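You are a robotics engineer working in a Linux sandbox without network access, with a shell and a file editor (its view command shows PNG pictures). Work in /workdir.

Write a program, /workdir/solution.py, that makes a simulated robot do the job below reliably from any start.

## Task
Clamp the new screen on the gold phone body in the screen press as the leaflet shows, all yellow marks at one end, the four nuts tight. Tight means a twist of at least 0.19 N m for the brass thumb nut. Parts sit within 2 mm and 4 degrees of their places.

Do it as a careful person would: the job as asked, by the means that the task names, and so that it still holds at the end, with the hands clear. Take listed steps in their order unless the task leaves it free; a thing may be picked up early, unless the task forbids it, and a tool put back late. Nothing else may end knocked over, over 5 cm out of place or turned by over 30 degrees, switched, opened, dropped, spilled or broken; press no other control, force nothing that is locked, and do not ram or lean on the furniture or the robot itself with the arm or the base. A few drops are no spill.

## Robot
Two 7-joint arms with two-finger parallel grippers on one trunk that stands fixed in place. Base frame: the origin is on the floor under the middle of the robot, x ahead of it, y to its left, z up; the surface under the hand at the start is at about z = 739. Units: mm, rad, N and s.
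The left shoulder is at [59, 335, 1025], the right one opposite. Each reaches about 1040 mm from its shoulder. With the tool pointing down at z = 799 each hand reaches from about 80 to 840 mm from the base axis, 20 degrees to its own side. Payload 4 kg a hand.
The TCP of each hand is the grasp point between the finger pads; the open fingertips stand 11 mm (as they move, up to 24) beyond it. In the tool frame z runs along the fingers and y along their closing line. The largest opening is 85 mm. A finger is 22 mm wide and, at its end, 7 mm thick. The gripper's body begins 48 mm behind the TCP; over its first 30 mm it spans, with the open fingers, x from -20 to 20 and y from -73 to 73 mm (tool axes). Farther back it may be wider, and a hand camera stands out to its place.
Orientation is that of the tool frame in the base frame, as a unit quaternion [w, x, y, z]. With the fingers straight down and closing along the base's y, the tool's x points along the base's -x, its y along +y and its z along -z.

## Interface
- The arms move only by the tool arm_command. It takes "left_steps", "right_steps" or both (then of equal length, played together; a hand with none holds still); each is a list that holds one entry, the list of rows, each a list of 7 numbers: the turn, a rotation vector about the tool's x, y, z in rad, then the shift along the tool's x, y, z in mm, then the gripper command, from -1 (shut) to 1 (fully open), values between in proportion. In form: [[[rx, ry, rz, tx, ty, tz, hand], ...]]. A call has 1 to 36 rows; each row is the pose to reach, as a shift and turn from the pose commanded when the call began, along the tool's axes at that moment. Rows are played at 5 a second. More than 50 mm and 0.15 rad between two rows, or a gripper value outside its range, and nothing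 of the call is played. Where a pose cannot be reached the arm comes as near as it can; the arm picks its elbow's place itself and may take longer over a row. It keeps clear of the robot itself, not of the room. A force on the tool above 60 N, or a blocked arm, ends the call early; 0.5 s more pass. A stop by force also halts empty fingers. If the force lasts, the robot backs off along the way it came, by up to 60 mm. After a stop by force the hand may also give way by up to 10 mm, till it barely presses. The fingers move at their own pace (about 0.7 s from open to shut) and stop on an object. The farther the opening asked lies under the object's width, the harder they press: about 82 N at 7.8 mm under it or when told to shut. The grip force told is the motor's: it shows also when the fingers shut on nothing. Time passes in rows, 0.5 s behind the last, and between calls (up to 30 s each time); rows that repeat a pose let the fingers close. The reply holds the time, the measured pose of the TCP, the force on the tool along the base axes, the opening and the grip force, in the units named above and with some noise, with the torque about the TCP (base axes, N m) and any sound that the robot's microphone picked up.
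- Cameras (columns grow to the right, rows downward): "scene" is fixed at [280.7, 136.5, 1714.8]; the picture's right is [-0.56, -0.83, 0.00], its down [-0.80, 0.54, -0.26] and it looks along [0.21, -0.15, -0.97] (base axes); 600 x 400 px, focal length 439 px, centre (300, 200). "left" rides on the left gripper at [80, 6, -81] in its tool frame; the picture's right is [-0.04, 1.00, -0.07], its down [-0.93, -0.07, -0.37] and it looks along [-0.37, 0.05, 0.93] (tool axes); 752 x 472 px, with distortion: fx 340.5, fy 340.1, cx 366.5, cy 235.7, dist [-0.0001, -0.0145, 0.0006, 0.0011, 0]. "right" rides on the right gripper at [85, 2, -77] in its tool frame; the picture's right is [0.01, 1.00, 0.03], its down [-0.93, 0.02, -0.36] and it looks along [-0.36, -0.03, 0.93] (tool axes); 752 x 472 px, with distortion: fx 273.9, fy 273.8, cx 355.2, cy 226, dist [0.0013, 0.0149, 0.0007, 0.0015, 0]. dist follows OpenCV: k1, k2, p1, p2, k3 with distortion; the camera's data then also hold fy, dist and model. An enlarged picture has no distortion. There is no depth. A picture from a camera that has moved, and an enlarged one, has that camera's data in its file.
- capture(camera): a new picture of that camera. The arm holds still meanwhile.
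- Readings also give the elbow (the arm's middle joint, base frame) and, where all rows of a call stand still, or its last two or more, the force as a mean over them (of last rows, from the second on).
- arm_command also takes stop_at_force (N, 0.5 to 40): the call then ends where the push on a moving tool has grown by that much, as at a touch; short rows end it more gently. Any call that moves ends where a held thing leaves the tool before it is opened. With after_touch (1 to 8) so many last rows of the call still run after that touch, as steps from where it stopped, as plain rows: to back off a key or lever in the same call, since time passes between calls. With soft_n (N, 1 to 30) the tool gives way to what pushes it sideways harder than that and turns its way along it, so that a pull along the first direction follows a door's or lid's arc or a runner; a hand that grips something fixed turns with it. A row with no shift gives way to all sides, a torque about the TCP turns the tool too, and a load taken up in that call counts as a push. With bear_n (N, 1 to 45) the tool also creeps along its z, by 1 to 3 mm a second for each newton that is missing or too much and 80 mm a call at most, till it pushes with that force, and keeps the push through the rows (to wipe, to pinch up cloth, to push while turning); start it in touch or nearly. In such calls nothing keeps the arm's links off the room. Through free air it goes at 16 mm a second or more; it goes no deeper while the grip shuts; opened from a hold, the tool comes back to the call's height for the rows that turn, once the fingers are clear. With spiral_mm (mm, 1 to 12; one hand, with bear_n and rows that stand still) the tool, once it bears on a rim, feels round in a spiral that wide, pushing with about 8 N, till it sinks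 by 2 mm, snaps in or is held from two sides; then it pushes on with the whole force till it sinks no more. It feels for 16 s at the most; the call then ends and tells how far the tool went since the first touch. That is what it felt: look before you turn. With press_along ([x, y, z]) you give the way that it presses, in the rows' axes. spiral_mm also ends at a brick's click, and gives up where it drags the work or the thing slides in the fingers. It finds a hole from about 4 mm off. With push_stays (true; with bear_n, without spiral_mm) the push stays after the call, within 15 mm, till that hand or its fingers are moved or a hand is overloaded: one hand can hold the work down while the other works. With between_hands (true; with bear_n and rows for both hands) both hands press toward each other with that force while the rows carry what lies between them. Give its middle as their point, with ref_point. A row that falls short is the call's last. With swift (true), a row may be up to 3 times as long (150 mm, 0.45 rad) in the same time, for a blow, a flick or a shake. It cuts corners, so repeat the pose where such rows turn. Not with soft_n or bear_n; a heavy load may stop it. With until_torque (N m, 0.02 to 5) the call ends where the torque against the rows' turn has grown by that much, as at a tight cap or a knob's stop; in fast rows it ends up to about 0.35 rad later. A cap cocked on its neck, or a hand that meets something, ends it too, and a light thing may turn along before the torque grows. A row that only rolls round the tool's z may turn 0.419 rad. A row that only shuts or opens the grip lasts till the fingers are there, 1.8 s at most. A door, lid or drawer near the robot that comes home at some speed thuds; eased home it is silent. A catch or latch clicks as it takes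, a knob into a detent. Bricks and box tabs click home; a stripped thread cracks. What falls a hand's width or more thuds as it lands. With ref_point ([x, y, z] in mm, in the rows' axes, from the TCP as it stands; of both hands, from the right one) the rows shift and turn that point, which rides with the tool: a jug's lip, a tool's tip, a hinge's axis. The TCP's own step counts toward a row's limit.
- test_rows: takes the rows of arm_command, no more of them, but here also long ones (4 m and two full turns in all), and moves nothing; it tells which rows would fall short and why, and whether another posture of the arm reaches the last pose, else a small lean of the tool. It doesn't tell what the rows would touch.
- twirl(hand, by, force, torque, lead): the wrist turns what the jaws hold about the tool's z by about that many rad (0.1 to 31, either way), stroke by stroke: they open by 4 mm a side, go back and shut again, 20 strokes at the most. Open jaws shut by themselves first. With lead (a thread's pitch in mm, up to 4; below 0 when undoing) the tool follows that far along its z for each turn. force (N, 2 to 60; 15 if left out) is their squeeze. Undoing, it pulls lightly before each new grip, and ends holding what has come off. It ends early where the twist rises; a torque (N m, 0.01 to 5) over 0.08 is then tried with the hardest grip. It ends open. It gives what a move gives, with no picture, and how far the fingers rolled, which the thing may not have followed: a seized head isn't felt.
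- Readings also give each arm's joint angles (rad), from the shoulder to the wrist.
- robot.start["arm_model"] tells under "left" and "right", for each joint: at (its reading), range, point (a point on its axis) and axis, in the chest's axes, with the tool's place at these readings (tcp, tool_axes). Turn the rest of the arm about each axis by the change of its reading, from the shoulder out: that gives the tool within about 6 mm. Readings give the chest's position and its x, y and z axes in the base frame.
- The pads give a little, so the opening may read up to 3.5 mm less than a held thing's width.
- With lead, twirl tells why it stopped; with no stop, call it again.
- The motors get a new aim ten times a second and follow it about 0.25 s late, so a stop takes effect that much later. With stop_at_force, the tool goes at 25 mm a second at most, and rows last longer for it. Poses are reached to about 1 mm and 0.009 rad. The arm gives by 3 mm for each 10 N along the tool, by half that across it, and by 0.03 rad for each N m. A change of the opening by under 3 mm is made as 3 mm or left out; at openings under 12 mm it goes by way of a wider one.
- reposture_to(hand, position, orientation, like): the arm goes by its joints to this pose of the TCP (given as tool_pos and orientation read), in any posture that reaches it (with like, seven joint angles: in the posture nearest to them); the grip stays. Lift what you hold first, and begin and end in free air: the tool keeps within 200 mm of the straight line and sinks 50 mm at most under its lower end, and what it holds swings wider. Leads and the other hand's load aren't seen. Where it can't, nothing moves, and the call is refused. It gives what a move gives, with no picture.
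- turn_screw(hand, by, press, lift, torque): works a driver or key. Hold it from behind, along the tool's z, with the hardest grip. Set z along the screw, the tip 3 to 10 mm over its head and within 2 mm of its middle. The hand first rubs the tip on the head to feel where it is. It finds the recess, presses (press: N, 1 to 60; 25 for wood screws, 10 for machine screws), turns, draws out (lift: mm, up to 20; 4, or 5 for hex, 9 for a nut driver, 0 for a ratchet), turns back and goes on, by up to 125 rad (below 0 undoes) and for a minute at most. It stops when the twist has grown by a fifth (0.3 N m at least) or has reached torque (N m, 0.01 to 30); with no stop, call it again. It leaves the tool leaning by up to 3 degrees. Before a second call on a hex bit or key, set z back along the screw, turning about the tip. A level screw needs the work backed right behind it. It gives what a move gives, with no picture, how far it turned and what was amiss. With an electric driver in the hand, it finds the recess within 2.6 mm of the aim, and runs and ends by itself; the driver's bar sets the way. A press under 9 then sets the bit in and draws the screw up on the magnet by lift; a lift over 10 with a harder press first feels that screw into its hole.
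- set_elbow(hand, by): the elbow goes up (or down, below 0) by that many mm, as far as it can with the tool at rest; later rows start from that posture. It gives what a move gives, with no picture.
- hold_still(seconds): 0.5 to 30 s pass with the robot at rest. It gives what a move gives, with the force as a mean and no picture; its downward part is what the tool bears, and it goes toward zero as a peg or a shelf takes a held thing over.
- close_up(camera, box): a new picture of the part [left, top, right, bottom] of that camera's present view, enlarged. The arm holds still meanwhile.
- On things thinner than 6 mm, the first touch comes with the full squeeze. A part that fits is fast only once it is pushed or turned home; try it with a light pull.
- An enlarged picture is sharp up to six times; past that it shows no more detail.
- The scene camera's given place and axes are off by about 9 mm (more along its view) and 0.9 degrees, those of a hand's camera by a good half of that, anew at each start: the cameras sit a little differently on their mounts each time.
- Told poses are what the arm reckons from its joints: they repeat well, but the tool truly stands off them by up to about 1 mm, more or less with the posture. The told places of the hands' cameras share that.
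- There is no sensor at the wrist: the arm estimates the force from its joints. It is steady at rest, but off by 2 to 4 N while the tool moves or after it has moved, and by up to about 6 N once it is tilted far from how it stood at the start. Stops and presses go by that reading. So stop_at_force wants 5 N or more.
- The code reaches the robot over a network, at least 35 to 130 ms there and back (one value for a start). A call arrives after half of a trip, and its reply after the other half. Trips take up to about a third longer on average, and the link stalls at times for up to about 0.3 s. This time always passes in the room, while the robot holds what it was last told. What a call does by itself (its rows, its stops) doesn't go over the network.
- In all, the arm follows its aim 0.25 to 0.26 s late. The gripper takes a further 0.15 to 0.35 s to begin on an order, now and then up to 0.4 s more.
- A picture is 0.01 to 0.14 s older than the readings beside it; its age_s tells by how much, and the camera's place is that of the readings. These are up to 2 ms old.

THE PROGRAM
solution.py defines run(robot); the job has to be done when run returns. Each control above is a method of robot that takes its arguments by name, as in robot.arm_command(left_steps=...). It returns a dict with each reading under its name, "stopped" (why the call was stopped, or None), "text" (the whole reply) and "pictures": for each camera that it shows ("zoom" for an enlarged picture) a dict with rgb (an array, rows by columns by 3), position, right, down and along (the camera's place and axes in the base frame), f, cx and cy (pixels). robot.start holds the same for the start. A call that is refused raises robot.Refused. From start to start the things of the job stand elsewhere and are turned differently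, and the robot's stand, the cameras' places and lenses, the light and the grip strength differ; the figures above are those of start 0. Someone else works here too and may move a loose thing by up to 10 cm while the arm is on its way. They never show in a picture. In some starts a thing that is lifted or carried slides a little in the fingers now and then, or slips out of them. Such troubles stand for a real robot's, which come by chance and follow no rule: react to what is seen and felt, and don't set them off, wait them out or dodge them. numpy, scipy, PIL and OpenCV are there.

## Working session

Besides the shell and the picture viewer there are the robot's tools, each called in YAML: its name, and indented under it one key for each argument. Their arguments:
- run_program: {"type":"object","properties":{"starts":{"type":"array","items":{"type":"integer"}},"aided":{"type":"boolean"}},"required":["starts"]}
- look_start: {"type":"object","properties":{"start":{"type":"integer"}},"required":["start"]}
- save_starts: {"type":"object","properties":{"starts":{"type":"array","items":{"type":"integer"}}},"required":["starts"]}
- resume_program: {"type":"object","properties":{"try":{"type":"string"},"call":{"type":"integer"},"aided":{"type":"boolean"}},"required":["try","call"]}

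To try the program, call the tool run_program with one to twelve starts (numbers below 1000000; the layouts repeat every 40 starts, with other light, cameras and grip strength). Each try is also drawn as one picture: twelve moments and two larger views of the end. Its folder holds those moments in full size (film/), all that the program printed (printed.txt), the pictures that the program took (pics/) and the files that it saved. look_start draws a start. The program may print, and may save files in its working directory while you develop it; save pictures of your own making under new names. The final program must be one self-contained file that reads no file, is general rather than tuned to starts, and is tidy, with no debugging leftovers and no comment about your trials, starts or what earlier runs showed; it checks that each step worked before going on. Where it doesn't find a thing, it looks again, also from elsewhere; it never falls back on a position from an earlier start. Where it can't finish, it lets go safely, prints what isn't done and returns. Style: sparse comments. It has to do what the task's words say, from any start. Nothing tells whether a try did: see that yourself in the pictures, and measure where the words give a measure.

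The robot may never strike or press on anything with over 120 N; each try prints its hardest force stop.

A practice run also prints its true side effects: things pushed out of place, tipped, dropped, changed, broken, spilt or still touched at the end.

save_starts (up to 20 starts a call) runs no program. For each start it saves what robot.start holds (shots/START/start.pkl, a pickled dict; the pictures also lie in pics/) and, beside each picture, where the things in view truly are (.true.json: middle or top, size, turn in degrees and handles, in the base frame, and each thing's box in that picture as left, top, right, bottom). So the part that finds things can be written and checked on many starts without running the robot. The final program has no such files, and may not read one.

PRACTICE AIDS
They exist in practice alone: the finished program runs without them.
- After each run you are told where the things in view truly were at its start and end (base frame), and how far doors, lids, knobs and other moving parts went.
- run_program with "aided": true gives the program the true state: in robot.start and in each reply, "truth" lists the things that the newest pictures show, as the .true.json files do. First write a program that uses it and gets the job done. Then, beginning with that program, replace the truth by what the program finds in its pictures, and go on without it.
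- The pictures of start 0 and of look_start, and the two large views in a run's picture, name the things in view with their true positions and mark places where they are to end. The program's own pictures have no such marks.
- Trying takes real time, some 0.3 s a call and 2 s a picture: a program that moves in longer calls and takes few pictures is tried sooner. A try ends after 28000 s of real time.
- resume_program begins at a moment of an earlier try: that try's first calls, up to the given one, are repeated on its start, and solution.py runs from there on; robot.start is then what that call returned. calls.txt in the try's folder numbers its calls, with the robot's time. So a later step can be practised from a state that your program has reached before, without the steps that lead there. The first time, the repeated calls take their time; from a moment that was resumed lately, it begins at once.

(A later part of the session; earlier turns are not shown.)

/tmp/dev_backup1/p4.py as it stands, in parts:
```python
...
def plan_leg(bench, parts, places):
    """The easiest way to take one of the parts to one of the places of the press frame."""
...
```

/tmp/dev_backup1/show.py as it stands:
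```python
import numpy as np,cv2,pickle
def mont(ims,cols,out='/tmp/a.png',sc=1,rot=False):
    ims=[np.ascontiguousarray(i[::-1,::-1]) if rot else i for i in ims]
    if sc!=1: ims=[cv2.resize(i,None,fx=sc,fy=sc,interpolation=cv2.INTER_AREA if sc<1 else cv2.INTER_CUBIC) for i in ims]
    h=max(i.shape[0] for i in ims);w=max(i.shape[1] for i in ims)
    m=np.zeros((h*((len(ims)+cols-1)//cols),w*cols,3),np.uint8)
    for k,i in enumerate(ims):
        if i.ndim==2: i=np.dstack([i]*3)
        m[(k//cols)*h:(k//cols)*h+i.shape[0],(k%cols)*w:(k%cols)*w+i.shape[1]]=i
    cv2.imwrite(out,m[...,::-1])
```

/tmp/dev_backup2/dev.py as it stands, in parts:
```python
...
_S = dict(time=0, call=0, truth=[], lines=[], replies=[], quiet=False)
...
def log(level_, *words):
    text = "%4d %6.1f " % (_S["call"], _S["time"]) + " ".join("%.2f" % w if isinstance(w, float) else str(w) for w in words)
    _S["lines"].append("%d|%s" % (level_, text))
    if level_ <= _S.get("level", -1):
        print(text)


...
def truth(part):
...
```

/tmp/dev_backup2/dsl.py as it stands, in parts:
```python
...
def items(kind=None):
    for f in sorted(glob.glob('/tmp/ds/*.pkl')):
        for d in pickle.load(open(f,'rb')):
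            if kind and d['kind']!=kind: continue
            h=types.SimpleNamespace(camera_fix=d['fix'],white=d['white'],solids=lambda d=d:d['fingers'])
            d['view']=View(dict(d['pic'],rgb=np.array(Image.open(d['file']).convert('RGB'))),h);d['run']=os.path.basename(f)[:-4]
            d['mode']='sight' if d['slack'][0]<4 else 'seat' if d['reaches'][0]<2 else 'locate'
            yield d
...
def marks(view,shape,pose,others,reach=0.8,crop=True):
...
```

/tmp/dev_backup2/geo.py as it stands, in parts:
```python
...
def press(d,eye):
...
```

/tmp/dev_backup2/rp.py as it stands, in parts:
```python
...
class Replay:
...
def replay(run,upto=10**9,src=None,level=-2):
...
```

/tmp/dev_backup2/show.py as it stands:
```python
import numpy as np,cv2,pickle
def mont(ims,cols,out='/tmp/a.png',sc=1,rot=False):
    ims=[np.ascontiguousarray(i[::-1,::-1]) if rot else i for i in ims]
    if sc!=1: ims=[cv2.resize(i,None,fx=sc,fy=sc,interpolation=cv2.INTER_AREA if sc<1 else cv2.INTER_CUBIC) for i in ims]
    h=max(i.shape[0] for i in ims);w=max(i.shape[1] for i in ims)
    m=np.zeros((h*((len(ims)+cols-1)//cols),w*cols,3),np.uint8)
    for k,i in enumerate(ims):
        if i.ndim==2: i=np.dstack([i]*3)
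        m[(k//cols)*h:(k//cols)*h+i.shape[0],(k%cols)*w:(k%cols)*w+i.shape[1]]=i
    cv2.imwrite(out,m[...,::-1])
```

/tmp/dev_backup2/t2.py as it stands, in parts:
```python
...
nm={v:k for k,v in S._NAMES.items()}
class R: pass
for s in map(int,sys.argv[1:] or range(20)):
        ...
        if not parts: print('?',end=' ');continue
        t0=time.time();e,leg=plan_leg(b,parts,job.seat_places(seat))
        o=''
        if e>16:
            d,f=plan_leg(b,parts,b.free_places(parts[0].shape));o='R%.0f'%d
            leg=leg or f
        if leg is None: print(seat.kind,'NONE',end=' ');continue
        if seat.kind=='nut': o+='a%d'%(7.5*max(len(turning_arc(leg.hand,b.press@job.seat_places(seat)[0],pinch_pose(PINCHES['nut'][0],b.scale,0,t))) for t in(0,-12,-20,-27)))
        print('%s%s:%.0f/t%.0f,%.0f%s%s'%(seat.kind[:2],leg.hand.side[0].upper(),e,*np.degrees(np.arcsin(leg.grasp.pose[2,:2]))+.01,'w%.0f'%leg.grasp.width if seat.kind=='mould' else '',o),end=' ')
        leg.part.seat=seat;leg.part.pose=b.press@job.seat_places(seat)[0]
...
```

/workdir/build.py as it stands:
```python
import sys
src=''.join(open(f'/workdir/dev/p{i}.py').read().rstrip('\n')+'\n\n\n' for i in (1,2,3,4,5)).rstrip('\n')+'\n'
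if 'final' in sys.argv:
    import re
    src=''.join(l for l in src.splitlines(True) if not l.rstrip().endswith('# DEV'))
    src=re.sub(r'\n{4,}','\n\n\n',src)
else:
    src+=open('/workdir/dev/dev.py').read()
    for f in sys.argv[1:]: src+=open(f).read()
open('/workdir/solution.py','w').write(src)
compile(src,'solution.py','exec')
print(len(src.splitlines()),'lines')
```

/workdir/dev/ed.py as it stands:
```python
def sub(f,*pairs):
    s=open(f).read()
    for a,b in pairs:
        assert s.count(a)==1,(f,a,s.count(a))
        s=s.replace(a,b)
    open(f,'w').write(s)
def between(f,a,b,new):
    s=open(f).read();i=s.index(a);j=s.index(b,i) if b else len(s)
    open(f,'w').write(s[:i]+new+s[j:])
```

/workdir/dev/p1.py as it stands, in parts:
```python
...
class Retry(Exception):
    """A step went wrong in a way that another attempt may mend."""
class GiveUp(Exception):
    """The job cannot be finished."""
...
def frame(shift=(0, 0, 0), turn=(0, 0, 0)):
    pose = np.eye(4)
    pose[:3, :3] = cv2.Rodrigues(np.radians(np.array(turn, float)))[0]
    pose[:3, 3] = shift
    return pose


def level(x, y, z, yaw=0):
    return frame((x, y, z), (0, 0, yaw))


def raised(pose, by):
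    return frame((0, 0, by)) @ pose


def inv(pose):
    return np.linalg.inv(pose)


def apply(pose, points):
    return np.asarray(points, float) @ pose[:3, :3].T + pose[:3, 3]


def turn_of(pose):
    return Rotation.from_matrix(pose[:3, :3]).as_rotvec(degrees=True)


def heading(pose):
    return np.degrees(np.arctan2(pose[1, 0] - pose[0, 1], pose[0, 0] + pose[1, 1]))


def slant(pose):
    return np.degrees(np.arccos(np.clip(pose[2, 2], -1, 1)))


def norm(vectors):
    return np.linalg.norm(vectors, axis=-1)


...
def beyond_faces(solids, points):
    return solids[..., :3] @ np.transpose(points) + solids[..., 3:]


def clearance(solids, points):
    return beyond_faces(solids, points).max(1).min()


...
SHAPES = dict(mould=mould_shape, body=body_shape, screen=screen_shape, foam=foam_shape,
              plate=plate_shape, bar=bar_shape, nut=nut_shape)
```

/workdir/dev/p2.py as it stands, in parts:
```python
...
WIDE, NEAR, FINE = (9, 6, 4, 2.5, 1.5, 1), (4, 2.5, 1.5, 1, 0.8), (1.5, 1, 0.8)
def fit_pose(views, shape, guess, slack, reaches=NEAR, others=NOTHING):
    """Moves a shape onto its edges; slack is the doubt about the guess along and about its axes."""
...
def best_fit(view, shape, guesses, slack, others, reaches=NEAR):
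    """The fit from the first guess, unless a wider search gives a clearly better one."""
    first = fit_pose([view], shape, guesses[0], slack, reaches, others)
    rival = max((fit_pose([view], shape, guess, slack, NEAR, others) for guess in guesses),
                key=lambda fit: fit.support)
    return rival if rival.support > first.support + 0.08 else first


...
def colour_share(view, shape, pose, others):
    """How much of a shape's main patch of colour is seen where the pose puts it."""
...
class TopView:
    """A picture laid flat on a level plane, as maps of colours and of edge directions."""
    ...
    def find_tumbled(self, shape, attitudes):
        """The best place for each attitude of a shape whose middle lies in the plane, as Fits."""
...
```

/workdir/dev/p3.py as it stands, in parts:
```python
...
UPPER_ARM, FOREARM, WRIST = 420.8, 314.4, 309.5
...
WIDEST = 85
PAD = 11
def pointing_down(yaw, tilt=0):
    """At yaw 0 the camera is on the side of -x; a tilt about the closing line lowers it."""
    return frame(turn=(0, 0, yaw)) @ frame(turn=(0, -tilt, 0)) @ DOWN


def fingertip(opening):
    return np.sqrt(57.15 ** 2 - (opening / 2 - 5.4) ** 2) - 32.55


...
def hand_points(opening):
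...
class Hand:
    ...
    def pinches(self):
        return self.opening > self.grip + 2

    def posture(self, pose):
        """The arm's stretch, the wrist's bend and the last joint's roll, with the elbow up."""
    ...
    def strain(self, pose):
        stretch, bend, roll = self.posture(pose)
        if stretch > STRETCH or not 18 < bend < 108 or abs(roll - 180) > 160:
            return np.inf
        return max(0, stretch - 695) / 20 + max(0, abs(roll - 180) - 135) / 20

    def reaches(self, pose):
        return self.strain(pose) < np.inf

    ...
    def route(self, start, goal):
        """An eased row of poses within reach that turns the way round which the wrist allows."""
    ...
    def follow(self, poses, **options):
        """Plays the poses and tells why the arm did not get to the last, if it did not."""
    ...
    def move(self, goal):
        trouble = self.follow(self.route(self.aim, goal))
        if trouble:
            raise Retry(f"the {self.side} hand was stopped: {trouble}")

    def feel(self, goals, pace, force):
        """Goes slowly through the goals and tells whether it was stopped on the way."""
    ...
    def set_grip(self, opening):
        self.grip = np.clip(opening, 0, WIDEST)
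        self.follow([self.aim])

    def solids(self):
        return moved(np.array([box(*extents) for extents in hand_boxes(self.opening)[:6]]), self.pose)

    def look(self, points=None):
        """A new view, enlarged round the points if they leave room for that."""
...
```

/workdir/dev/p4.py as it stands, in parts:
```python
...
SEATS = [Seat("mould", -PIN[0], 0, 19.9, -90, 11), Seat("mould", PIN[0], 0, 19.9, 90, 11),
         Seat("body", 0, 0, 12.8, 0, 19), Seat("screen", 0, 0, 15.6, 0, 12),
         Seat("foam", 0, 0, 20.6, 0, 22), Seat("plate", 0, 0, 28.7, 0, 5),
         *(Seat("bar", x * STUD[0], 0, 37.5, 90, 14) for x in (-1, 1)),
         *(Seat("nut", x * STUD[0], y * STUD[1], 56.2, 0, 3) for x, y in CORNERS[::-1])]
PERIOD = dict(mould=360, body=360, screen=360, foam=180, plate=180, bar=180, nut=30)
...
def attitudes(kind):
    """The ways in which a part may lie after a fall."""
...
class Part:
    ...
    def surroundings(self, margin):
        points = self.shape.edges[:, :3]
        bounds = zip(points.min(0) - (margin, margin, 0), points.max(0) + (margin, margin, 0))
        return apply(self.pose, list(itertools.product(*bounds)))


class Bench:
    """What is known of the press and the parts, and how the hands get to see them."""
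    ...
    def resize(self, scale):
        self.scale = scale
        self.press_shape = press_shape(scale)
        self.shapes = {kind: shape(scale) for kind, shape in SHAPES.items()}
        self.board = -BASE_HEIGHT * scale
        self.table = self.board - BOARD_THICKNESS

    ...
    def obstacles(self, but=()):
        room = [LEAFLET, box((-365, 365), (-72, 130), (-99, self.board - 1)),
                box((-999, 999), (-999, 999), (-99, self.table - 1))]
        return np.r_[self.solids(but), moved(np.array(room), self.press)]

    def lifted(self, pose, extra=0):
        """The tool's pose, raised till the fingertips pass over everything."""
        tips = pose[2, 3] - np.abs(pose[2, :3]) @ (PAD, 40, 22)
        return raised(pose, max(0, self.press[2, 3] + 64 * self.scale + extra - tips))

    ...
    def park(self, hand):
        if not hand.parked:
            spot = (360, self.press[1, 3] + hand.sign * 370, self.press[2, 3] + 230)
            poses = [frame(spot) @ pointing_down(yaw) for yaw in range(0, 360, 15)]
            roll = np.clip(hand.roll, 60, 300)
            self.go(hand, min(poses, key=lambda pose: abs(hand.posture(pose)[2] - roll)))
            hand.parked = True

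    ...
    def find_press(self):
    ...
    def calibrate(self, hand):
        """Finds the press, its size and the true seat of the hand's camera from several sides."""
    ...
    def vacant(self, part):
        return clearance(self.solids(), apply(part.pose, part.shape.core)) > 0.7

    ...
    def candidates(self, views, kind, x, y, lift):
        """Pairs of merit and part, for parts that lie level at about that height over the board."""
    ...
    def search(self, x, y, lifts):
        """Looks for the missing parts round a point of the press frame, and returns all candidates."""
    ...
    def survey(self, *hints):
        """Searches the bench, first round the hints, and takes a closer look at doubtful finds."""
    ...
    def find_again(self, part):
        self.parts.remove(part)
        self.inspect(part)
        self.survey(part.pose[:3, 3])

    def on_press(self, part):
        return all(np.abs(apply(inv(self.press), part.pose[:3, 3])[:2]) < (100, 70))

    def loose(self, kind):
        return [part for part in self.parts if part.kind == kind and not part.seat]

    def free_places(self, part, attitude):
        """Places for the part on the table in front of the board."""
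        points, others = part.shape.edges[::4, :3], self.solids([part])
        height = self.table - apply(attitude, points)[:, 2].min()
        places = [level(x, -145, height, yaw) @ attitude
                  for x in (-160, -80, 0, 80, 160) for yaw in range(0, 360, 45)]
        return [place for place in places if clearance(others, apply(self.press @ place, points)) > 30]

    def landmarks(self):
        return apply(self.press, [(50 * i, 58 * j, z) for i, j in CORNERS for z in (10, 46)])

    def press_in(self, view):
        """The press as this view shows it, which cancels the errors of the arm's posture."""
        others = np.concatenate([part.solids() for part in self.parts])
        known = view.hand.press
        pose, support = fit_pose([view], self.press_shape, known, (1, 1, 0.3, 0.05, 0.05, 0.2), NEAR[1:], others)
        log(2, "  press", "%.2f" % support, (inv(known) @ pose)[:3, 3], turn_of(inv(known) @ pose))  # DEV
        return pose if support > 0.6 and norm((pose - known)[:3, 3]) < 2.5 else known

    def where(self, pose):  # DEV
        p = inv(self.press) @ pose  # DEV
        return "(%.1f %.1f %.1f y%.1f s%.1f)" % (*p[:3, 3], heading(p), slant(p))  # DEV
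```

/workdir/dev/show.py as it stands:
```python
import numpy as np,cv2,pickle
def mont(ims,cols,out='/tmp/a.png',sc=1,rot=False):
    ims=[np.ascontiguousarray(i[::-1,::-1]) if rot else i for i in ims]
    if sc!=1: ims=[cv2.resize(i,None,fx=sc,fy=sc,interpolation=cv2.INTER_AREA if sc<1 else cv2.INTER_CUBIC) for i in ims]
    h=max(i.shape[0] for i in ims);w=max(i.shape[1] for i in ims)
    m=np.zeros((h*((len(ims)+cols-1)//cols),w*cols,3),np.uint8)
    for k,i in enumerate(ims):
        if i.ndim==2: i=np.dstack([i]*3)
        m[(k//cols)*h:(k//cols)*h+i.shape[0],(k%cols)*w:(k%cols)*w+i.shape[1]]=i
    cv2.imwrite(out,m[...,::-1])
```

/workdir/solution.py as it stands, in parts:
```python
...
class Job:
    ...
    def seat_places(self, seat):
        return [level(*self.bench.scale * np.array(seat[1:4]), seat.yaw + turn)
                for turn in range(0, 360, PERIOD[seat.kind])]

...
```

```bash
cd /workdir && cat > dev/p5.py <<'EOF'
# ---------------------------------------------------------------- planning

# Ways to hold a part: x, y and yaw of the pinch, width, depth of the fingertips, cost.
SHIFTS = (0, -7, 7, -20, 20, -35, 35)
PINCHES = dict(
    mould=[*((x, 0, 0, 13.9, 12, abs(x) / 15) for x in (0, -11, 11)),
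           *((0, y, 90, 75.8, 12, 2) for y in (2, 8, 16)),
           *((x, y, 90, 8.3, 12, 4) for x in (-33.75, 33.75) for y in (20, 23, 26))],
    body=[(x, 0, 0, 58, depth, abs(x) / 7 + 7 - depth) for x in SHIFTS for depth in (7, 5)],
    screen=[(x, 0, 0, 58, depth, abs(x) / 7 + 2 * (4 - depth)) for x in SHIFTS for depth in (4, 2.6)],
    foam=[(x, 0, 0, 56.8, 5, abs(x) / 5) for x in SHIFTS],
    plate=[(x, 0, 0, 56.8, depth, abs(x) / 7 + 7 - depth) for x in SHIFTS for depth in (7, 5)],
    bar=[(x, 0, 0, 20, 5.8, abs(x) / 10) for x in SHIFTS],
    nut=[(0, 0, yaw, 25, depth, 11.5 - depth) for depth in (11.5, 7) for yaw in range(0, 180, 30)])
TILTS = (0, -7, 7, -14, 14, -21, 21, -28, 28)
LEANS = (0, -2.5, 2.5, -5, 5, -8, 8)
TIPS = [(0, tilt, 0) for tilt in (0, -25, 25, -55, 55, -80, 80)] + [(lean, 0, 0) for lean in (-20, 20, -40, 40)]
Grasp = namedtuple("Grasp", "pinch pose width opening")
Leg = namedtuple("Leg", "hand part grasp place aside")


def pinch_pose(pinch, scale, flip=0, tilt=0, lean=0):
    """The tool in the part's frame; it tilts about the closing line and leans across it."""
    x, y, yaw, width, depth, _ = pinch
    sines = np.abs(np.sin(np.radians((tilt, lean))))
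    tips = scale * np.array([x, y, -depth - width / 2 * sines[1]]) + (0, 0, PAD * sines[0])
    return (level(*tips, yaw + flip) @ frame(turn=(lean, 0, 0)) @ pointing_down(0, tilt)
            @ frame((0, 0, -fingertip(width * scale))))


def rough_pinches(points):
    """Cost, tool pose and width of pinches that close along y round the points."""
    shifts = (0, -15, 15) if points[:, 0].max() > 45 else (0,)
    for shift, depth, tilt in itertools.product(shifts, (22, 11), (-42, -28, -14, 0, 14, 22, 29, 35)):
        near = points[np.abs(points[:, 0] - shift) < PAD + 2]
        (_, left, bottom), (_, right, top) = near.min(0), near.max(0)
        width, corner = right - left, np.clip(tilt / 6, -5, 5)
        height = max(bottom + 1.5, top - depth) + (PAD - abs(corner)) * abs(np.sin(np.radians(tilt)))
        if width < WIDEST - 2.5:
            pose = (level(shift, left + width / 2, height) @ pointing_down(0, tilt)
                    @ frame((-corner, 0, -fingertip(width))))
            yield abs(shift) / 10 + abs(tilt) / 20 + (22 - depth) / 8, pose, width


def crowding(obstacles, pose, opening):
    points = apply(pose, hand_points(opening))
    near = obstacles[beyond_faces(obstacles, points[::8]).max(1).min(1) < 30]
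    gap = clearance(near, points) if len(near) else 30
    return max(0, 4 - gap) if gap > 0.7 else np.inf


def strain_at(bench, hand, pose):
    sideways = apply(pose, [(0, 0, 0), (0, 0, -WRIST)])[:, 1] - bench.press[1, 3]
    if min(hand.sign * sideways) < -150 or not hand.reaches(pose):
        return np.inf
    return max(hand.strain(pose), hand.strain(bench.lifted(pose, 5)))


class Planner:
    """Chooses the legs that bring a part to one seat."""

    def __init__(self, bench, seat):
        self.bench, self.kind = bench, seat.kind
        self.places = [level(*bench.scale * np.array(seat[1:4]), seat.yaw + turn)
                       for turn in range(0, 360, PERIOD[seat.kind])]
        self.failures, self.detours = Counter(), 0

    def ways_to_seat(self, part):
        """Triples of cost, grasp and places, the cheapest first."""
        def cost(pinch, flip, tilt, lean, spare):
            tilting = abs(tilt) / 7 * (1.5 if tilt > 0 else 1) * (2 if part.shape.height < 6 else 1)
            leaning = abs(lean) * (2 if part.kind in ("mould", "foam", "nut") else 0.8)
            return pinch[5] + 2 * self.failures[pinch] + tilting + leaning + (11 - spare) * 0.4

        scale = self.bench.scale
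        ways = itertools.product(PINCHES[part.kind], (0, 180), TILTS, LEANS, (11, 6))
        for *way, spare in sorted(ways, key=lambda way: cost(*way)):
            pinch, width = way[0], way[0][3] * scale
            if width + spare < WIDEST + 2:
                grasp = Grasp(pinch, pinch_pose(pinch, scale, *way[1:]), width, min(int(width + spare), WIDEST))
                yield cost(*way, spare), grasp, self.places

    def ways_aside(self, part):
        places = self.bench.free_places(part, np.eye(4))
        return ((cost, grasp, places) for cost, grasp, _ in self.ways_to_seat(part))

    def ways_to_tip(self, part):
        """Ways that tip a fallen part toward upright as they lay it aside."""
        points, ways = part.outline(), []
        x, y = part.pose[:2, int(abs(part.pose[2, 0]) > 0.8)]
        for yaw in range(0, 360, 30 if part.kind == "nut" and slant(part.pose) > 160 else 90):
            axes = level(*(points.min(0) + points.max(0)) / 2, np.degrees(np.arctan2(y, x)) + yaw)
            lying, local = inv(axes) @ part.pose, apply(inv(axes), points)
            for tip in (frame(turn=turn) for turn in TIPS):
                places, heights = self.bench.free_places(part, tip @ lying), apply(tip, local)[:, 2]
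                for index, (cost, pose, width) in enumerate(rough_pinches(local)):
                    grasp = Grasp((yaw, index), inv(lying) @ pose, width, min(int(width + 10), WIDEST))
                    cost += slant(tip @ lying) / 5 + np.ptp(heights) / 4 + 2 * self.failures[grasp.pinch]
                    if apply(tip @ pose, hand_points(int(width + 7)))[:, 2].min() > heights.min():
                        ways.append((cost, grasp, places))
        return sorted(ways, key=lambda way: way[0])

    def easiest(self, parts, ways):
        """The least effort with which one of the parts goes one of its ways, and that leg."""
        bench, least, best = self.bench, np.inf, None
        for part, hand in itertools.product(parts, bench.hands):
            before, after = bench.obstacles(), bench.obstacles([part])
            for cost, grasp, places in ways(part):
                if cost >= least:
                    break
                start = part.pose @ grasp.pose
                roll = hand.posture(start)[2]
                cost += 0.7 * hand.parked + strain_at(bench, hand, start) + abs(roll - hand.roll) / 300
                if cost < least:
                    cost += crowding(before, start, grasp.opening)
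                for place in places if cost < least else ():
                    end = bench.press @ place @ grasp.pose
                    effort = (cost + strain_at(bench, hand, end) + norm((end - start)[:2, 3]) / 100
                              + abs(hand.posture(end)[2] - roll) / 150)
                    if effort < least:
                        effort += crowding(after, end, int(grasp.width + 7))
                    if effort < least and all(map(hand.reaches, hand.route(*map(bench.lifted, (start, end))))):
                        least, best = effort, Leg(hand, part, grasp, place, places is not self.places)
        log(1, "plan", self.kind, ways.__name__, "%.1f" % least, *([best.hand.side, "w %.0f/%d" % best.grasp[2:4], best.grasp.pose[:3, 3], *["tilt %.0f lean %.0f roll %.0f |" % (*np.degrees(np.arcsin((p @ best.grasp.pose)[2, :2])), best.hand.posture(p @ best.grasp.pose)[2]) for p in (best.part.pose, bench.press @ best.place)], bench.where(bench.press @ best.place)] if best else []))  # DEV
        return least, best

    def next_leg(self):
        bench = self.bench
        if not bench.loose(self.kind):
            bench.survey()
        parts = list(filter(bench.on_press, bench.loose(self.kind))) or bench.loose(self.kind)
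        if not parts:
            raise GiveUp(f"no {self.kind} was found")
        upright = [part for part in parts if slant(part.pose) < 45]
        effort, leg = self.easiest(upright, self.ways_to_seat)
        if effort > 16 + 10 * self.detours:
            detour, first = self.easiest(upright, self.ways_aside)
            if detour + 6 < effort:
                self.detours += 1
                return first
        leg = leg or self.easiest(parts, self.ways_to_tip)[1]
        if not leg:
            raise GiveUp(f"the {self.kind} cannot be reached")
        return leg


ARC_STEP = 7.5


def turning_arc(hand, axis, grasp_pose):
    """The longest row of reachable tool poses that turns a nut clockwise."""
    poses = [axis @ level(0, 0, 0, -yaw) @ grasp_pose for yaw in np.arange(0, 720, ARC_STEP)]
    arcs = [list(arc) for easy, arc in itertools.groupby(poses, hand.reaches) if easy]
    return max(arcs, key=len, default=[])


def nearest_index(arc, pose):
    if len(arc) < 8:
        raise Retry("the hand cannot turn it there")
    return int(np.argmin([norm(turn_of(inv(pose) @ each)) for each in arc]))


# --------------------------------------------------------------------- job

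BUNCHED = 22
NUT_WIDTH, NUT_TRAVEL = 25, 4.7
TIGHT = 0.3
NUDGES = ((0, 0), (0, 0), (0.8, 0), (-0.8, 0), (0, 0.8), (0, -0.8))


class Job:
    def __init__(self, robot):
        self.mishaps = (Retry, robot.Refused)
        self.bench = Bench(robot)
        self.least_support = 0

    def work(self):
        bench = self.bench
        bench.find_press()
        for hand in bench.hands[::-1]:
            bench.calibrate(hand)
            bench.search(-190 * hand.sign, 20, (4,))
        bench.survey()
        for seat in SEATS:
            self.fill(seat)

    def fill(self, seat):
        """Gets a part into the seat, and looks for it anew whenever it ends elsewhere."""
        planner = Planner(self.bench, seat)
        for attempt in range(14):
            self.least_support = max(0.55, 0.72 - 0.06 * attempt)
            leg = planner.next_leg()
            try:
                view = self.approach(leg)
                if not leg.aside:
                    self.fit(leg, view, seat.entry * self.bench.scale, planner.failures)
                    leg.part.seat = seat
                    return
                self.pick(leg, planner.failures)
                self.lay_down(leg.hand, leg.place)
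            except self.mishaps as trouble:
                print(f"Trying the {seat.kind} again: {trouble}")
                log(0, "RETRY", seat.kind, trouble)  # DEV
                self.free(leg.hand)
            self.bench.find_again(leg.part)
        raise GiveUp(f"the {seat.kind} could not be fitted")

    def fit(self, leg, view, entry, failures):
        hand, is_nut = leg.hand, leg.part.kind == "nut"
        travel = NUT_TRAVEL * self.bench.scale * is_nut
        if not self.sits(leg, view, travel):
            self.pick(leg, failures)
            if is_nut:
                self.start_thread(hand, raised(leg.place, travel), entry)
            else:
                self.set_down(hand, leg.place, entry)
                self.release(hand)
        if is_nut:
            self.run_down(hand, leg.part, (hand.press @ leg.place)[2, 3])
        if not self.sits(leg, self.locate(hand, leg.part, 2, FINE)):
            raise Retry("it does not sit in its place")

    def locate(self, hand, part, lean, reaches):
        """Measures a part that lies under the hand."""
        bench = self.bench
        points = part.surroundings(14)
        view = hand.look(np.r_[points, bench.landmarks()] if bench.on_press(part) else points)
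        others = bench.solids([part])
        guesses = [part.pose @ frame((x, 0, 0)) for x in (0, -6, 6)]
        pose, support = best_fit(view, part.shape, guesses, (5, 5, 1.5, lean, lean, 5), others, reaches)
        share = colour_share(view, part.shape, pose, others)
        log(1, "locate", part.kind, bench.where(pose), "%.2f c%.2f" % (support, share), (inv(part.pose) @ pose)[:3, 3], turn_of(inv(part.pose) @ pose), truth(Part(part.kind, part.shape, pose)))  # DEV
        if support < self.least_support or share < 0.3:
            raise Retry("it is not where it was")
        part.pose = pose
        return view

    def sits(self, leg, view, proud=0):
        if not self.bench.on_press(leg.part):
            return False
        error = inv(self.bench.press_in(view) @ leg.place) @ leg.part.pose
        log(0, "placed", leg.part.kind, "off", error[:3, 3], turn_of(error))  # DEV
        proud += 5 * (leg.part.kind == "nut" and _S.get("quick", False))  # DEV
        straight = slant(error) < 8 if leg.part.kind == "nut" else max(abs(heading(error)), slant(error)) < 3
        return straight and norm(error[:2, 3]) < 1.8 and -2.5 < error[2, 3] < 2.5 + proud

    def approach(self, leg):
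        expected = leg.part.pose @ leg.grasp.pose
        leg.hand.grip = leg.grasp.opening
        self.bench.travel(leg.hand, self.bench.lifted(expected))
        view = self.locate(leg.hand, leg.part, 0.4, NEAR)
        change = inv(expected) @ leg.part.pose @ leg.grasp.pose
        if norm(change[:3, 3]) > 6 or norm(turn_of(change)) > 6:
            raise Retry("it lies differently")
        return view

    def pick(self, leg, failures):
        hand, part, grasp = leg[:3]
        goal = part.pose @ grasp.pose
        short = goal @ frame((0, 0, -12))
        failures[grasp.pinch] += 1
        if hand.feel([raised(short, 25), short, goal], 5, 9) and hand.pose[2, 3] > goal[2, 3] + 1.5:
            raise Retry("the fingers met something")
        hand.hold = self.bunch_up(leg) if part.kind == "foam" else self.pinch(leg)
        hand.part, hand.grasp = part, grasp
        if hand.feel([raised(hand.aim, 15)], 5, 20):
            self.check_hold(hand)
            self.release(hand)
            raise Retry("it is stuck")
        failures[grasp.pinch] -= 1

    def pinch(self, leg):
        hand, part, grasp = leg[:3]
        hand.set_grip(grasp.width - (5.5 if part.kind == "nut" else 4.5))
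        if leg.aside and not hand.pinches():
            hand.set_grip(0)
        log(1, "gripped", part.kind, "%.1f" % grasp.width, hand.opening, hand.force, hand.pose[:3, 3] - (part.pose @ grasp.pose)[:3, 3])  # DEV
        if not hand.pinches() or hand.opening > grasp.width + 2.5 + 5 * leg.aside:
            hand.set_grip(grasp.opening)
            raise Retry("the fingers did not get hold")
        return inv(grasp.pose)

    def bunch_up(self, leg):
        """The foam is too limp for a pinch, so the fingertips skim its bed and gather it."""
        bench, (hand, part, grasp) = self.bench, leg[:3]
        narrow, grazing = BUNCHED * bench.scale, 50 * bench.scale
        if bench.on_press(part):
            hand.follow([raised(hand.aim, fingertip(grazing) - fingertip(grasp.width))])
        else:
            hand.feel([raised(hand.aim, -20)], 1.5, 6)
            hand.follow([raised(hand.aim, fingertip(grazing) - fingertip(grasp.opening))])
        for _ in range(4):
            hand.set_grip(grazing)
            if not hand.pinches():
                break
            hand.set_grip(grasp.opening)
            hand.follow([raised(hand.aim, 1.2)])
        else:
            raise Retry("something hard lies between the fingers")
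        for opening in np.linspace(grazing, narrow, 3)[1:]:
            hand.set_grip(opening)
        log(1, "bunched", hand.opening, hand.force, truth(part))  # DEV
        return inv(grasp.pose @ frame((0, 0, fingertip(grasp.width) - fingertip(narrow) - 1.5)))

    def check_hold(self, hand):
        hand.part.pose = hand.pose @ hand.hold
        if hand.part.kind != "foam" and not hand.pinches():
            hand.part = None
            raise Retry("it slipped out of the fingers")

    def carry(self, hand, pose):
        """Takes the held part over the pose, clear of everything."""
        outline = apply(hand.hold, hand.part.shape.edges[:, :3])
        droop = 25 * (hand.part.kind == "foam")
        try:
            for goal in (hand.aim, pose @ inv(hand.hold)):
                hand.move(self.bench.lifted(goal, max(droop, -min(outline @ goal[2, :3]) - 35)))
        finally:
            self.check_hold(hand)

    def sight(self, hand, landmarks=()):
        """Measures how the part lies in the fingers."""
        self.check_hold(hand)
        part = hand.part
        view = hand.look([*part.surroundings(12), *landmarks])
        others = self.bench.solids([part])
        if part.kind == "foam":
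            share = colour_share(view, part.shape, part.pose, others)
            log(1, "sight foam c%.2f" % share, truth(part))  # DEV
            if share < 0.3:
                hand.part = None
                raise Retry("it slipped out of the fingers")
            return view
        closing = np.abs(hand.hold[1, :3]) > 0.7
        slack = np.r_[np.where(closing, 0.5, 2), np.where(closing, 5, 2)]
        guesses = [hand.pose @ frame((x, 0, 0), (0, turn, 0)) @ hand.hold
                   for x, turn in itertools.product((0, -6, 6), (0, -8, 8))]
        pose, support = best_fit(view, part.shape, guesses, slack, others)
        log(1, "sight", part.kind, "%.2f c%.2f" % (support, colour_share(view, part.shape, pose, others)), (inv(part.pose) @ pose)[:3, 3], turn_of(inv(part.pose) @ pose), truth(Part(part.kind, part.shape, pose)))  # DEV
        if support < self.least_support - 0.05:
            raise Retry("it lies askew in the fingers")
        part.pose, hand.hold = pose, hand.mount @ inv(view.told) @ pose
        return view

    def lower(self, hand, pose, entry):
        """Feels the held part down to the pose and tells whether it got there."""
        goal = pose @ inv(hand.hold)
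        overrun = 0 if hand.part.kind == "foam" else 3
        way = [raised(goal, entry + 2), raised(goal, -overrun)]
        for _ in range(3):
            hand.feel(way, 2, 8)
            self.check_hold(hand)
            height = hand.pose[2, 3] - goal[2, 3]
            log(1, "down", hand.part.kind, hand.pose[:3, 3] - goal[:3, 3], hand.force)  # DEV
            if height < np.clip(entry / 3, 1.7, 3.5):
                return True
            way = [raised(hand.aim, -height - overrun)]
        return False

    def set_down(self, hand, place, entry):
        """Lowers the held part until it rests at a place in the press."""
        bench = self.bench
        self.carry(hand, hand.press @ place)
        target = bench.press_in(self.sight(hand, bench.landmarks())) @ place
        for x, y in NUDGES:
            hand.feel([raised(target @ inv(hand.hold), entry + 4)], 5, 10)
            self.sight(hand)
            if self.lower(hand, target @ frame((x, y, 0)), entry):
                hand.part.pose = target
                return
        raise Retry("it does not go in")

    def lay_down(self, hand, place):
        target = self.bench.press @ place
        self.carry(hand, target)
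        hand.feel([raised(target @ inv(hand.hold), 12)], 5, 10)
        self.lower(hand, target, 9)
        self.release(hand, 26)

    def release(self, hand, back=10):
        if hand.part.kind == "foam":
            for opening in np.linspace(hand.grip, hand.grasp.width, 4)[1:]:
                hand.set_grip(opening)
        hand.set_grip(hand.opening + 7.5)
        hand.part = None
        self.withdraw(hand, back)

    def withdraw(self, hand, back=10):
        if self.bench.lifted(hand.aim)[2, 3] > hand.aim[2, 3] + 4:
            steps = [hand.aim @ frame((0, 0, -way)) for way in np.linspace(0, back, 1 + back // 8)[1:]]
            hand.follow([*steps, *hand.route(steps[-1], self.bench.lifted(steps[-1]))])

    def free(self, hand):
        """Lays down what the hand still holds, and lifts it clear."""
        def effort(place):
            pose = bench.press @ place @ inv(hand.hold)
            return (strain_at(bench, hand, pose) + abs(hand.posture(pose)[2] - hand.roll) / 90
                    + norm((pose - hand.pose)[:3, 3]) / 100)

        bench = self.bench
        if hand.part:
            attitude = np.eye(4) if slant(hand.hold) > 135 else frame(turn=turn_of(hand.pose @ hand.hold))
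            for place in sorted(bench.free_places(hand.part, attitude), key=effort)[:9:4]:
                try:
                    self.lay_down(hand, place)
                except self.mishaps as trouble:
                    print(f"While laying a part down: {trouble}")
                if not hand.part:
                    break
            else:
                raise GiveUp(f"the {hand.part.kind} cannot be laid down")
        self.withdraw(hand)

    def start_thread(self, hand, place, entry):
        """Sets the held nut on the tip of its stud and gives it half a turn."""
        nut = hand.part
        arc = turning_arc(hand, hand.press @ place, inv(hand.hold))
        start = arc[max(0, min(nearest_index(arc, hand.aim), len(arc) - 26))]
        self.set_down(hand, inv(hand.press) @ start @ hand.hold, entry)
        axis = nut.pose
        arc = turning_arc(hand, axis, inv(axis) @ raised(hand.aim, -1.5))
        at = nearest_index(arc, hand.aim)
        hand.follow([*hand.route(hand.aim, arc[at]), *arc[at + 1:at + 26]], until_torque=TIGHT)
        self.check_hold(hand)
        hand.part, nut.pose = None, axis
        hand.set_grip(hand.opening + 9)

    def run_down(self, hand, nut, seated):
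        """Turns the nut stroke by stroke until it is tight, with its top at about that height."""
        axis, scale = level(*nut.pose[:3, 3]), self.bench.scale
        width, travel = NUT_WIDTH * scale, max(0, axis[2, 3] - seated)
        arcs = [turning_arc(hand, axis, pinch_pose(PINCHES["nut"][0], scale, 0, tilt))
                for tilt in (0, -12, -20, -27)]
        arc = max(arcs, key=lambda arc: len(arc) + (slant(arc[0]) / 4 if arc else 0))
        at, turned = nearest_index(arc, hand.aim), 120
        stride = 3 if slant(arc[0]) > 179 else 1
        log(1, "arc", len(arc) * ARC_STEP, 180 - slant(arc[0]))  # DEV
        hand.move(arc[at])
        for _ in range(45):
            stroke = [raised(pose, -min(turned / 360, travel)) for pose in arc]
            hand.follow(stroke[:at + 1:stride][::-1])
            hand.set_grip(width - 7)
            if not hand.pinches():
                hand.set_grip(width + 8)
                raise Retry("it came off the stud")
            resisted = hand.follow(stroke[stride::stride], until_torque=TIGHT)
            at = nearest_index(arc, hand.aim)
            turned += at * ARC_STEP
            log(1, "stroke", at * ARC_STEP, turned, (resisted or "")[:60], hand.opening, hand.force, hand.torque, truth(nut))  # DEV
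            twists = self.pull_up(hand, axis) if resisted and at < len(arc) - 4 else []
            hand.set_grip(width + 8)
            if twists:  # DEV
                log(0, "twist", turned, np.array(twists), hand.torque[2], truth(nut))  # DEV
            if _S.get("quick"):  # DEV
                twists, travel = [9], 1  # DEV
            if twists and np.mean(twists[-2:]) - hand.torque[2] > TIGHT:
                nut.pose = raised(axis, -travel)
                self.withdraw(hand)
                return
            if turned > 3000:
                break
            at = nearest_index(arc, hand.aim)
            if resisted:
                hand.move(stroke[at])
        raise Retry("it does not get tight")

    def pull_up(self, hand, axis):
        """Turns on in small steps with the hardest grip, and returns the twists felt."""
        hand.set_grip(0)
        twists = []
        while len(twists) < 5 and (len(twists) < 2 or np.mean(twists[-2:]) < TIGHT + 0.15):
            hand.follow([axis @ level(0, 0, 0, -yaw) @ inv(axis) @ hand.aim for yaw in (3, 6)])
            twists.append(hand.torque[2])
        return twists


def run(robot):
    job = Job(robot)
    try:
        job.work()
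    except (GiveUp, *job.mishaps) as reason:
        filled = [part.seat for part in job.bench.parts]
        left = ", ".join(seat.kind for seat in SEATS if seat not in filled)
        print(f"Not done, as {reason}. Still to fit: {left}.")
    for hand in job.bench.hands:
        try:
            job.free(hand)
            job.bench.park(hand)
        except (GiveUp, *job.mishaps) as reason:
            print(f"The {hand.side} hand is not clear, as {reason}.")
EOF
python - <<'EOF'
import sys;sys.path.insert(0,'/workdir/dev')
from ed import *
sub('/workdir/dev/t2.py',('t0=time.time();e,leg=plan_leg(b,parts,job.seat_places(seat))','t0=time.time();pl=Planner(b,seat);e,leg=pl.easiest(parts,pl.ways_to_seat)'),
('plan_leg(b,parts,b.free_places(parts[0].shape))','pl.easiest(parts,pl.ways_aside)'),
('b.press@job.seat_places(seat)[0],pinch','b.press@pl.places[0],pinch'),('b.press@job.seat_places(seat)[0]\n','b.press@pl.places[0]\n'))
EOF
python build.py && (python dev/t2.py 0 1 2 3 4 5 6 7 8 9 > /tmp/o1 2>&1 & python dev/t2.py 10 11 12 13 14 15 16 17 18 19 > /tmp/o2 2>&1; wait; cat /tmp/o1 /tmp/o2 | sed -E 's#/t-?0,-?0##g')
```

```text
1574 lines
Traceback (most recent call last):
  File "/workdir/dev/t2.py", line 11, in <module>
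    job=Job(r);b=job.bench;t0=time.time();b.find_press();t1=time.time()
  File "/workdir/solution.py", line 1195, in __init__
    self.mishaps = (Retry, robot.Refused)
                           ^^^^^^^^^^^^^
AttributeError: 'R' object has no attribute 'Refused'
Traceback (most recent call last):
  File "/workdir/dev/t2.py", line 11, in <module>
    job=Job(r);b=job.bench;t0=time.time();b.find_press();t1=time.time()
  File "/workdir/solution.py", line 1195, in __init__
    self.mishaps = (Retry, robot.Refused)
                           ^^^^^^^^^^^^^
AttributeError: 'R' object has no attribute 'Refused'
```

```bash
cd /workdir && sed -i 's/^class R: pass/class R: Refused=KeyError/' dev/t2.py && export OMP_NUM_THREADS=1 OPENBLAS_NUM_THREADS=1 && (python dev/t2.py 0 1 2 3 4 5 6 7 8 9 > /tmp/o1 2>&1 & python dev/t2.py 10 11 12 13 14 15 16 17 18 19 > /tmp/o2 2>&1; wait; cat /tmp/o1 /tmp/o2 | sed -E 's#/t-?0,-?0##g')
```

```text
0 [560.  27. 758.] sc 1.00 [-6. -0.  0.] 0.8s | 5 4 5 4 moL:3w14 moR:4w14 boR:2 scL:4 foR:3 plL:3 baL:4 baR:3 nuR:3a315 nuR:3a322 nuL:3a322 nuL:3a322 2.8s
1 [682. -78. 750.] sc 1.08 [-13. -10.   8.] 1.2s | 5 4 5 4 moR:10/t21,0w15 moL:30/t28,-8w15R11 boL:8/t14,0 scL:inf/t14,0R10 foR:3 plR:3 baR:4 baL:7/t14,0 nuR:4/t7,0a322 nuR:3a315 nuL:6/t14,0a127 nuL:3a322 7.1s
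2 [659. -98. 766.] sc 1.06 [ 8. -4. -8.] 0.7s | 5 4 5 4 moR:10/t7,0w80 moR:12/t14,0w80 boL:8/t14,0 scL:inf/t28,0R15 foR:3 plR:3 baR:4 baL:6/t14,0 nuR:3a322 nuR:3a322 nuL:6/t14,0a135 nuL:3a322 7.3s
3 [547. -49. 769.] sc 1.04 [  3.  -5. -11.] 0.7s | 5 4 5 4 moL:4w15 moR:6w15 boR:3 scL:3 foR:3 plL:3 baL:3 baR:3 nuR:3a322 nuR:3a322 nuL:3a315 nuL:3a322 2.7s
4 [546. -71. 767.] sc 0.99 [ -0. -10.  -9.] 0.7s | 5 4 5 4 moR:4w14 moR:3w14 boL:3 scL:4 foR:3 plR:3 baL:4 baR:4 nuR:3a322 nuR:3a315 nuL:3a322 nuL:3a315 3.1s
5 [608.  29. 754.] sc 1.01 [ 5. -6.  4.] 0.8s | 5 4 5 4 moL:5/t7,0w14 moR:5w14 boR:2 scL:3 foR:3 plL:3 baL:3 baR:4 nuR:3a322 nuR:3a322 nuL:3a322 nuL:3a315 2.9s
6 [547.  55. 757.] sc 1.02 [-4.  4.  1.] 0.7s | 5 4 5 4 moL:4w14 moR:6/t7,0w14 boL:3 scL:4 foR:3 plR:3 baL:4 baR:3 nuR:3a322 nuR:3a315 nuL:3a322 nuL:3a315 3.0s
7 [606. -59. 758.] sc 0.93 [ 3. -1. -0.] 0.6s | 5 4 5 4 moR:5w13 moR:7/t7,0w71 boL:3 scL:3 foR:3 plR:3 baL:4 baR:4 nuR:3a315 nuR:4a322 nuL:4a322 nuL:4a315 3.2s
8 [674. -59. 753.] sc 0.96 [-7.  5.  5.] 0.7s | 5 4 5 4 moR:7/t14,0w73 moR:8/t14,0w73 boL:4/t7,0 scL:inf/t7,0R8 foR:3 plR:3 baR:5 baL:6/t14,0 nuR:5a322 nuR:4a315 nuL:6/t14,0a142 nuL:4a322 6.1s
9 [611.  42. 757.] sc 1.08 [ 1. 17.  1.] 0.7s | 5 4 5 4 moL:5w15 moR:8/t7,0w15 boL:3 scL:4 foR:3 plR:3 baR:4 baL:6/t7,0 nuR:4a322 nuR:3a322 nuL:3a322 nuL:3a322 3.1s
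10 [636. -18. 758.] sc 0.99 [-7. 10.  0.] 0.8s | 5 4 5 4 moR:6/t7,0w75 moL:6/t14,0w14 boR:4 scL:3 foR:3 plL:3 baL:4 baR:4 nuR:3a322 nuR:3a322 nuL:4a322 nuL:3a315 3.0s
11 [546.  27. 753.] sc 0.98 [-7.  8.  5.] 0.7s | 5 4 5 4 moL:3w14 moR:3w14 boL:2 scL:4 foR:4 plR:3 baL:4 baR:4 nuR:3a322 nuR:3a315 nuL:3a322 nuL:3a315 2.7s
12 [559.  26. 756.] sc 0.93 [-0. -3.  2.] 0.7s | 5 4 5 4 moL:4w13 moR:4w70 boL:3 scL:4 foR:3 plR:3 baL:4 baR:4 nuR:3a315 nuR:3a322 nuL:3a322 nuL:3a322 3.1s
13 [668. -46. 768.] sc 1.03 [ 15.  -8. -10.] 0.6s | 5 4 5 4 moR:7/t14,0w14 moL:8/t21,0w14 boR:4 scL:9/t7,0 foR:3 plL:5/t7,0 baL:5 baR:3 nuR:4/t7,0a322 nuR:3a322 nuL:5/t14,0a150 nuL:3a315 3.8s
14 [669. -31. 758.] sc 0.98 3.332295784691907 0.6s | 5 4 5 4 moL:7/t21,0w74 moR:6/t7,0w74 boR:3 scL:5 foR:3 plL:4 baL:4 baR:4 nuR:4/t7,0a322 nuR:4a315 nuL:5/t7,0a157 nuL:3a322 3.7s
15 [630. -88. 768.] sc 0.94 [ 14. -12. -10.] 0.7s | 5 4 5 4 moR:6w13 moR:6/t7,0w71 boL:5 scL:5 foR:3 plR:3 baR:4 baL:6/t7,0 nuR:3a322 nuR:4a322 nuL:5/t7,0a157 nuL:4a322 3.7s
16 [660.  -2. 749.] sc 0.95 [-14.   7.   9.] 0.7s | 5 4 5 4 moR:7/t14,0w72 moL:7/t14,0w72 boL:3 scL:3 foR:7 plR:3 baL:4 baR:4 nuR:4/t7,0a315 nuR:3a322 nuL:4/t7,0a322 nuL:3a322 3.2s
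17 [690. -21. 760.] sc 0.95 [ 1.  4. -2.] 0.7s | 5 4 5 4 moR:9/t21,0w72 moR:6/t14,0w72 boR:5 scL:9/t0,-5 foR:5 plL:5/t7,0 baL:5/t7,0 baR:4 nuR:5/t7,0a165 nuR:4a322 nuL:6/t14,0a142 nuL:4a322 4.6s
18 [641.  90. 762.] sc 0.98 [-8. -5. -4.] 0.7s | 5 4 5 4 moL:5/t7,0w74 moL:6/t14,0w74 boL:4 scL:4 foR:6/t7,0 plR:6/t14,0 baL:4 baR:5/t7,0 nuL:4a315 nuR:3a315 nuL:3a322 nuR:5a322 3.0s
19 [624. 106. 766.] sc 0.95 [ 1. 11. -8.] 0.7s | 5 4 5 4 moL:5/t7,0w13 moL:6/t7,0w72 boR:4/t7,0 scL:3 foR:6/t7,0 plL:2 baL:4 baR:5/t7,0 nuL:4a322 nuR:3a322 nuL:3a322 nuR:4a322 3.2s
```

```bash
cd /workdir && cat > /tmp/a.py <<'EOF'
import sys,time;sys.path.insert(0,'/workdir/dev')
from rp import *
from dsl import *
import re
for run in sys.argv[1:]:
    G,job,fits=replay(run,60)
    groups={}
    for f in fits:
        if len(f['views'])==2: groups[f['call']]=f['views']
    ob=job.bench
    r=Replay(run);b=Bench(r);b.press=ob.press;b.resize(ob.scale)
    for c,views in groups.items():
        for v in views: v.hand.white=b.hands[v.hand.side=='right'].white
        t=time.time();found=[e for k in SHAPES for e in b.candidates(views,k,*apply(inv(b.press),np.mean([v.pose[:3,3]+v.pose[:3,2]*310 for v in views],0))[:1],20,4)];t=time.time()-t
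        b.parts=[];o=[];false={}
        for m,p in sorted(found,key=lambda e:-e[0]):
            if m>.65 and b.vacant(p): b.parts.append(p);o.append('%s %.2f'%(p.kind,m))
            elif not any(q.kind==p.kind and norm((q.pose-p.pose)[:2,3])<40 for q in b.parts): false.setdefault(p.kind,'%.2f%s'%(m,'v'*int(b.vacant(p))))
        print(run,c,'%.1fs'%t,', '.join(o),'|',' '.join(k+' '+v for k,v in false.items()));b.parts=[]
EOF
export OMP_NUM_THREADS=1 OPENBLAS_NUM_THREADS=1; (python /tmp/a.py 013_start3 014_start1 014_start19 > /tmp/o1 2>&1 & python /tmp/a.py 014_start2 014_start17 > /tmp/o2 2>&1; wait; cat /tmp/o1 /tmp/o2 | grep -v "was stopped")
```

```text
013_start3 17 1.5s body 0.94, nut 0.85, bar 0.80, nut 0.79, foam 0.76, mould 0.71 | screen 0.40v plate 0.26 mould 0.23v nut 0.14
013_start3 34 1.4s screen 0.93, nut 0.86, mould 0.84, nut 0.82, bar 0.75 | plate 0.62v mould 0.19 body 0.16 nut 0.12
014_start1 17 1.4s nut 0.82, bar 0.80, nut 0.79, foam 0.72, mould 0.72 | plate 0.64v mould 0.56v screen 0.16 body 0.08
014_start1 34 1.4s body 0.97, screen 0.96, nut 0.94, nut 0.84, bar 0.81, mould 0.79 | screen 0.36 plate 0.29 mould 0.22 nut 0.13
014_start19 17 1.4s foam 0.97, body 0.91, nut 0.86, nut 0.83, bar 0.80, mould 0.78 | screen 0.52 mould 0.28v plate 0.25v nut 0.24
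014_start19 35 1.4s screen 0.96, nut 0.84, nut 0.81, plate 0.77, bar 0.75, mould 0.73 | plate 0.28 screen 0.18 body 0.16v nut 0.14
014_start2 17 1.4s nut 0.86, nut 0.86, bar 0.84, mould 0.83, foam 0.79 | plate 0.65v screen 0.17 body 0.13
014_start2 37 1.4s screen 0.98, body 0.96, nut 0.88, nut 0.79, bar 0.77, mould 0.77 | screen 0.42v plate 0.19 nut 0.15
014_start17 17 1.4s body 0.93, foam 0.91, nut 0.85, bar 0.82, mould 0.76, nut 0.72 | screen 0.40 plate 0.24v nut 0.20 mould 0.18
014_start17 34 1.3s screen 0.98, nut 0.90, nut 0.86, mould 0.83, bar 0.77, plate 0.77 | plate 0.28 screen 0.18 body 0.13 nut 0.12
```

```bash
cd /workdir && cat > /tmp/b.py <<'EOF'
import sys,time;sys.path.insert(0,'/workdir/dev')
from dsl import *
ims=[]
for d in items():
    if (d['run'],d['call']) not in(('014_start2',163),('014_start2',175),('014_start19',330),('014_start19',115),('014_start19',137)) and not (d['run']=='014_start19' and d['mode']=='locate' and d['call']<100): continue
    v=d['view'];sh=SHAPES[d['kind']](d['scale']);S._S['truth']=d['truth']
    t=time.time()
    top=TopView(v,level(*d['guess'][:2,3]+(10,-10),d['press'][2,3]-3),(110,110))
    pl=sorted(top.find_tumbled(sh,attitudes(d['kind'])),key=lambda f:-f.support)[:15];t1=time.time()
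    fs=[fit_pose([v],sh,p.pose,(6,6,6,10,10,10),WIDE[1:],d['others']) for p in pl]
    i=int(np.argmax([f.support for f in fs]));p=Part(d['kind'],sh,fs[i].pose)
    print(d['run'],d['call'],d['kind'],'%.1fs %.1fs'%(t1-t,time.time()-t1),'score %.2f..%.2f'%(pl[0].support,pl[-1].support),i,'%.2f'%fs[i].support,'slant %.0f'%slant(p.pose),truth(p),[int(slant(f.pose)) for f in fs])
    ims.append(marks(v,sh,p.pose,d['others']))
mont(ims,5,'/tmp/m.png',sc=.8)
EOF
export OMP_NUM_THREADS=1 OPENBLAS_NUM_THREADS=1; python /tmp/b.py
```

```text
014_start19 37 mould 4.3s 0.2s score 0.74..0.71 4 0.73 slant 93 T[-4.8  1.5 -0.3] yaw -154.0/-143 tilt 0 [93, 92, 106, 96, 92, 92, 92, 92, 92, 91, 91, 91, 91, 91, 94]
014_start19 51 mould 4.3s 0.3s score 0.93..0.83 1 1.00 slant 0 T[ 0.6 -0.6 -2.2] yaw -21.0/69 tilt 0 [179, 0, 73, 112, 73, 112, 73, 179, 179, 18, 112, 112, 73, 113, 112]
014_start19 66 body 3.6s 0.4s score 0.98..0.83 0 1.00 slant 0 T[ 0.6 -0.   0.7] yaw -91.0/-90 tilt 0 [0, 0, 0, 0, 0, 0, 0, 0, 6, 0, 0, 0, 0, 6, 0]
014_start19 81 screen 3.3s 0.3s score 0.98..0.79 0 1.00 slant 0 T[ 0.2 -0.5 -0.5] yaw -95.0/-95 tilt 0 [0, 0, 0, 0, 0, 0, 0, 0, 0, 0, 0, 0, 0, 0, 0]
014_start19 115 foam 1.0s 0.2s score 0.97..0.75 0 1.00 slant 1 T[-0.2  0.7  0.9] yaw -84.0/96 tilt 0 [0, 0, 0, 0, 0, 0, 0, 0, 0, 0, 0, 0, 0, 0, 18]
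014_start19 137 plate 1.5s 0.2s score 0.81..0.65 2 0.96 slant 1 T[ 0.3 -0.6 -1.6] yaw 94.0/94 tilt 0 [0, 0, 0, 0, 0, 0, 0, 0, 0, 2, 0, 0, 0, 0, 0]
014_start19 330 nut 0.2s 0.2s score 0.97..0.96 0 0.82 slant 11 T[-1.7 -5.6  7.8] yaw 46.0/171 tilt 180 [11, 8, 8, 8, 8, 9, 8, 8, 8, 9, 8, 8, 9, 8, 9]
014_start2 163 bar 1.4s 0.2s score 0.89..0.74 0 1.00 slant 40 T[-0.7 -0.3 -1.4] yaw 84.0/173 tilt 42 [139, 139, 139, 139, 139, 139, 139, 139, 153, 22, 6, 160, 149, 83, 19]
014_start2 175 bar 1.4s 0.2s score 0.87..0.80 3 0.88 slant 86 T[-3.2  1.  -9. ] yaw 173.0/179 tilt 90 [88, 85, 88, 85, 87, 87, 88, 88, 85, 85, 85, 87, 87, 85, 87]
```

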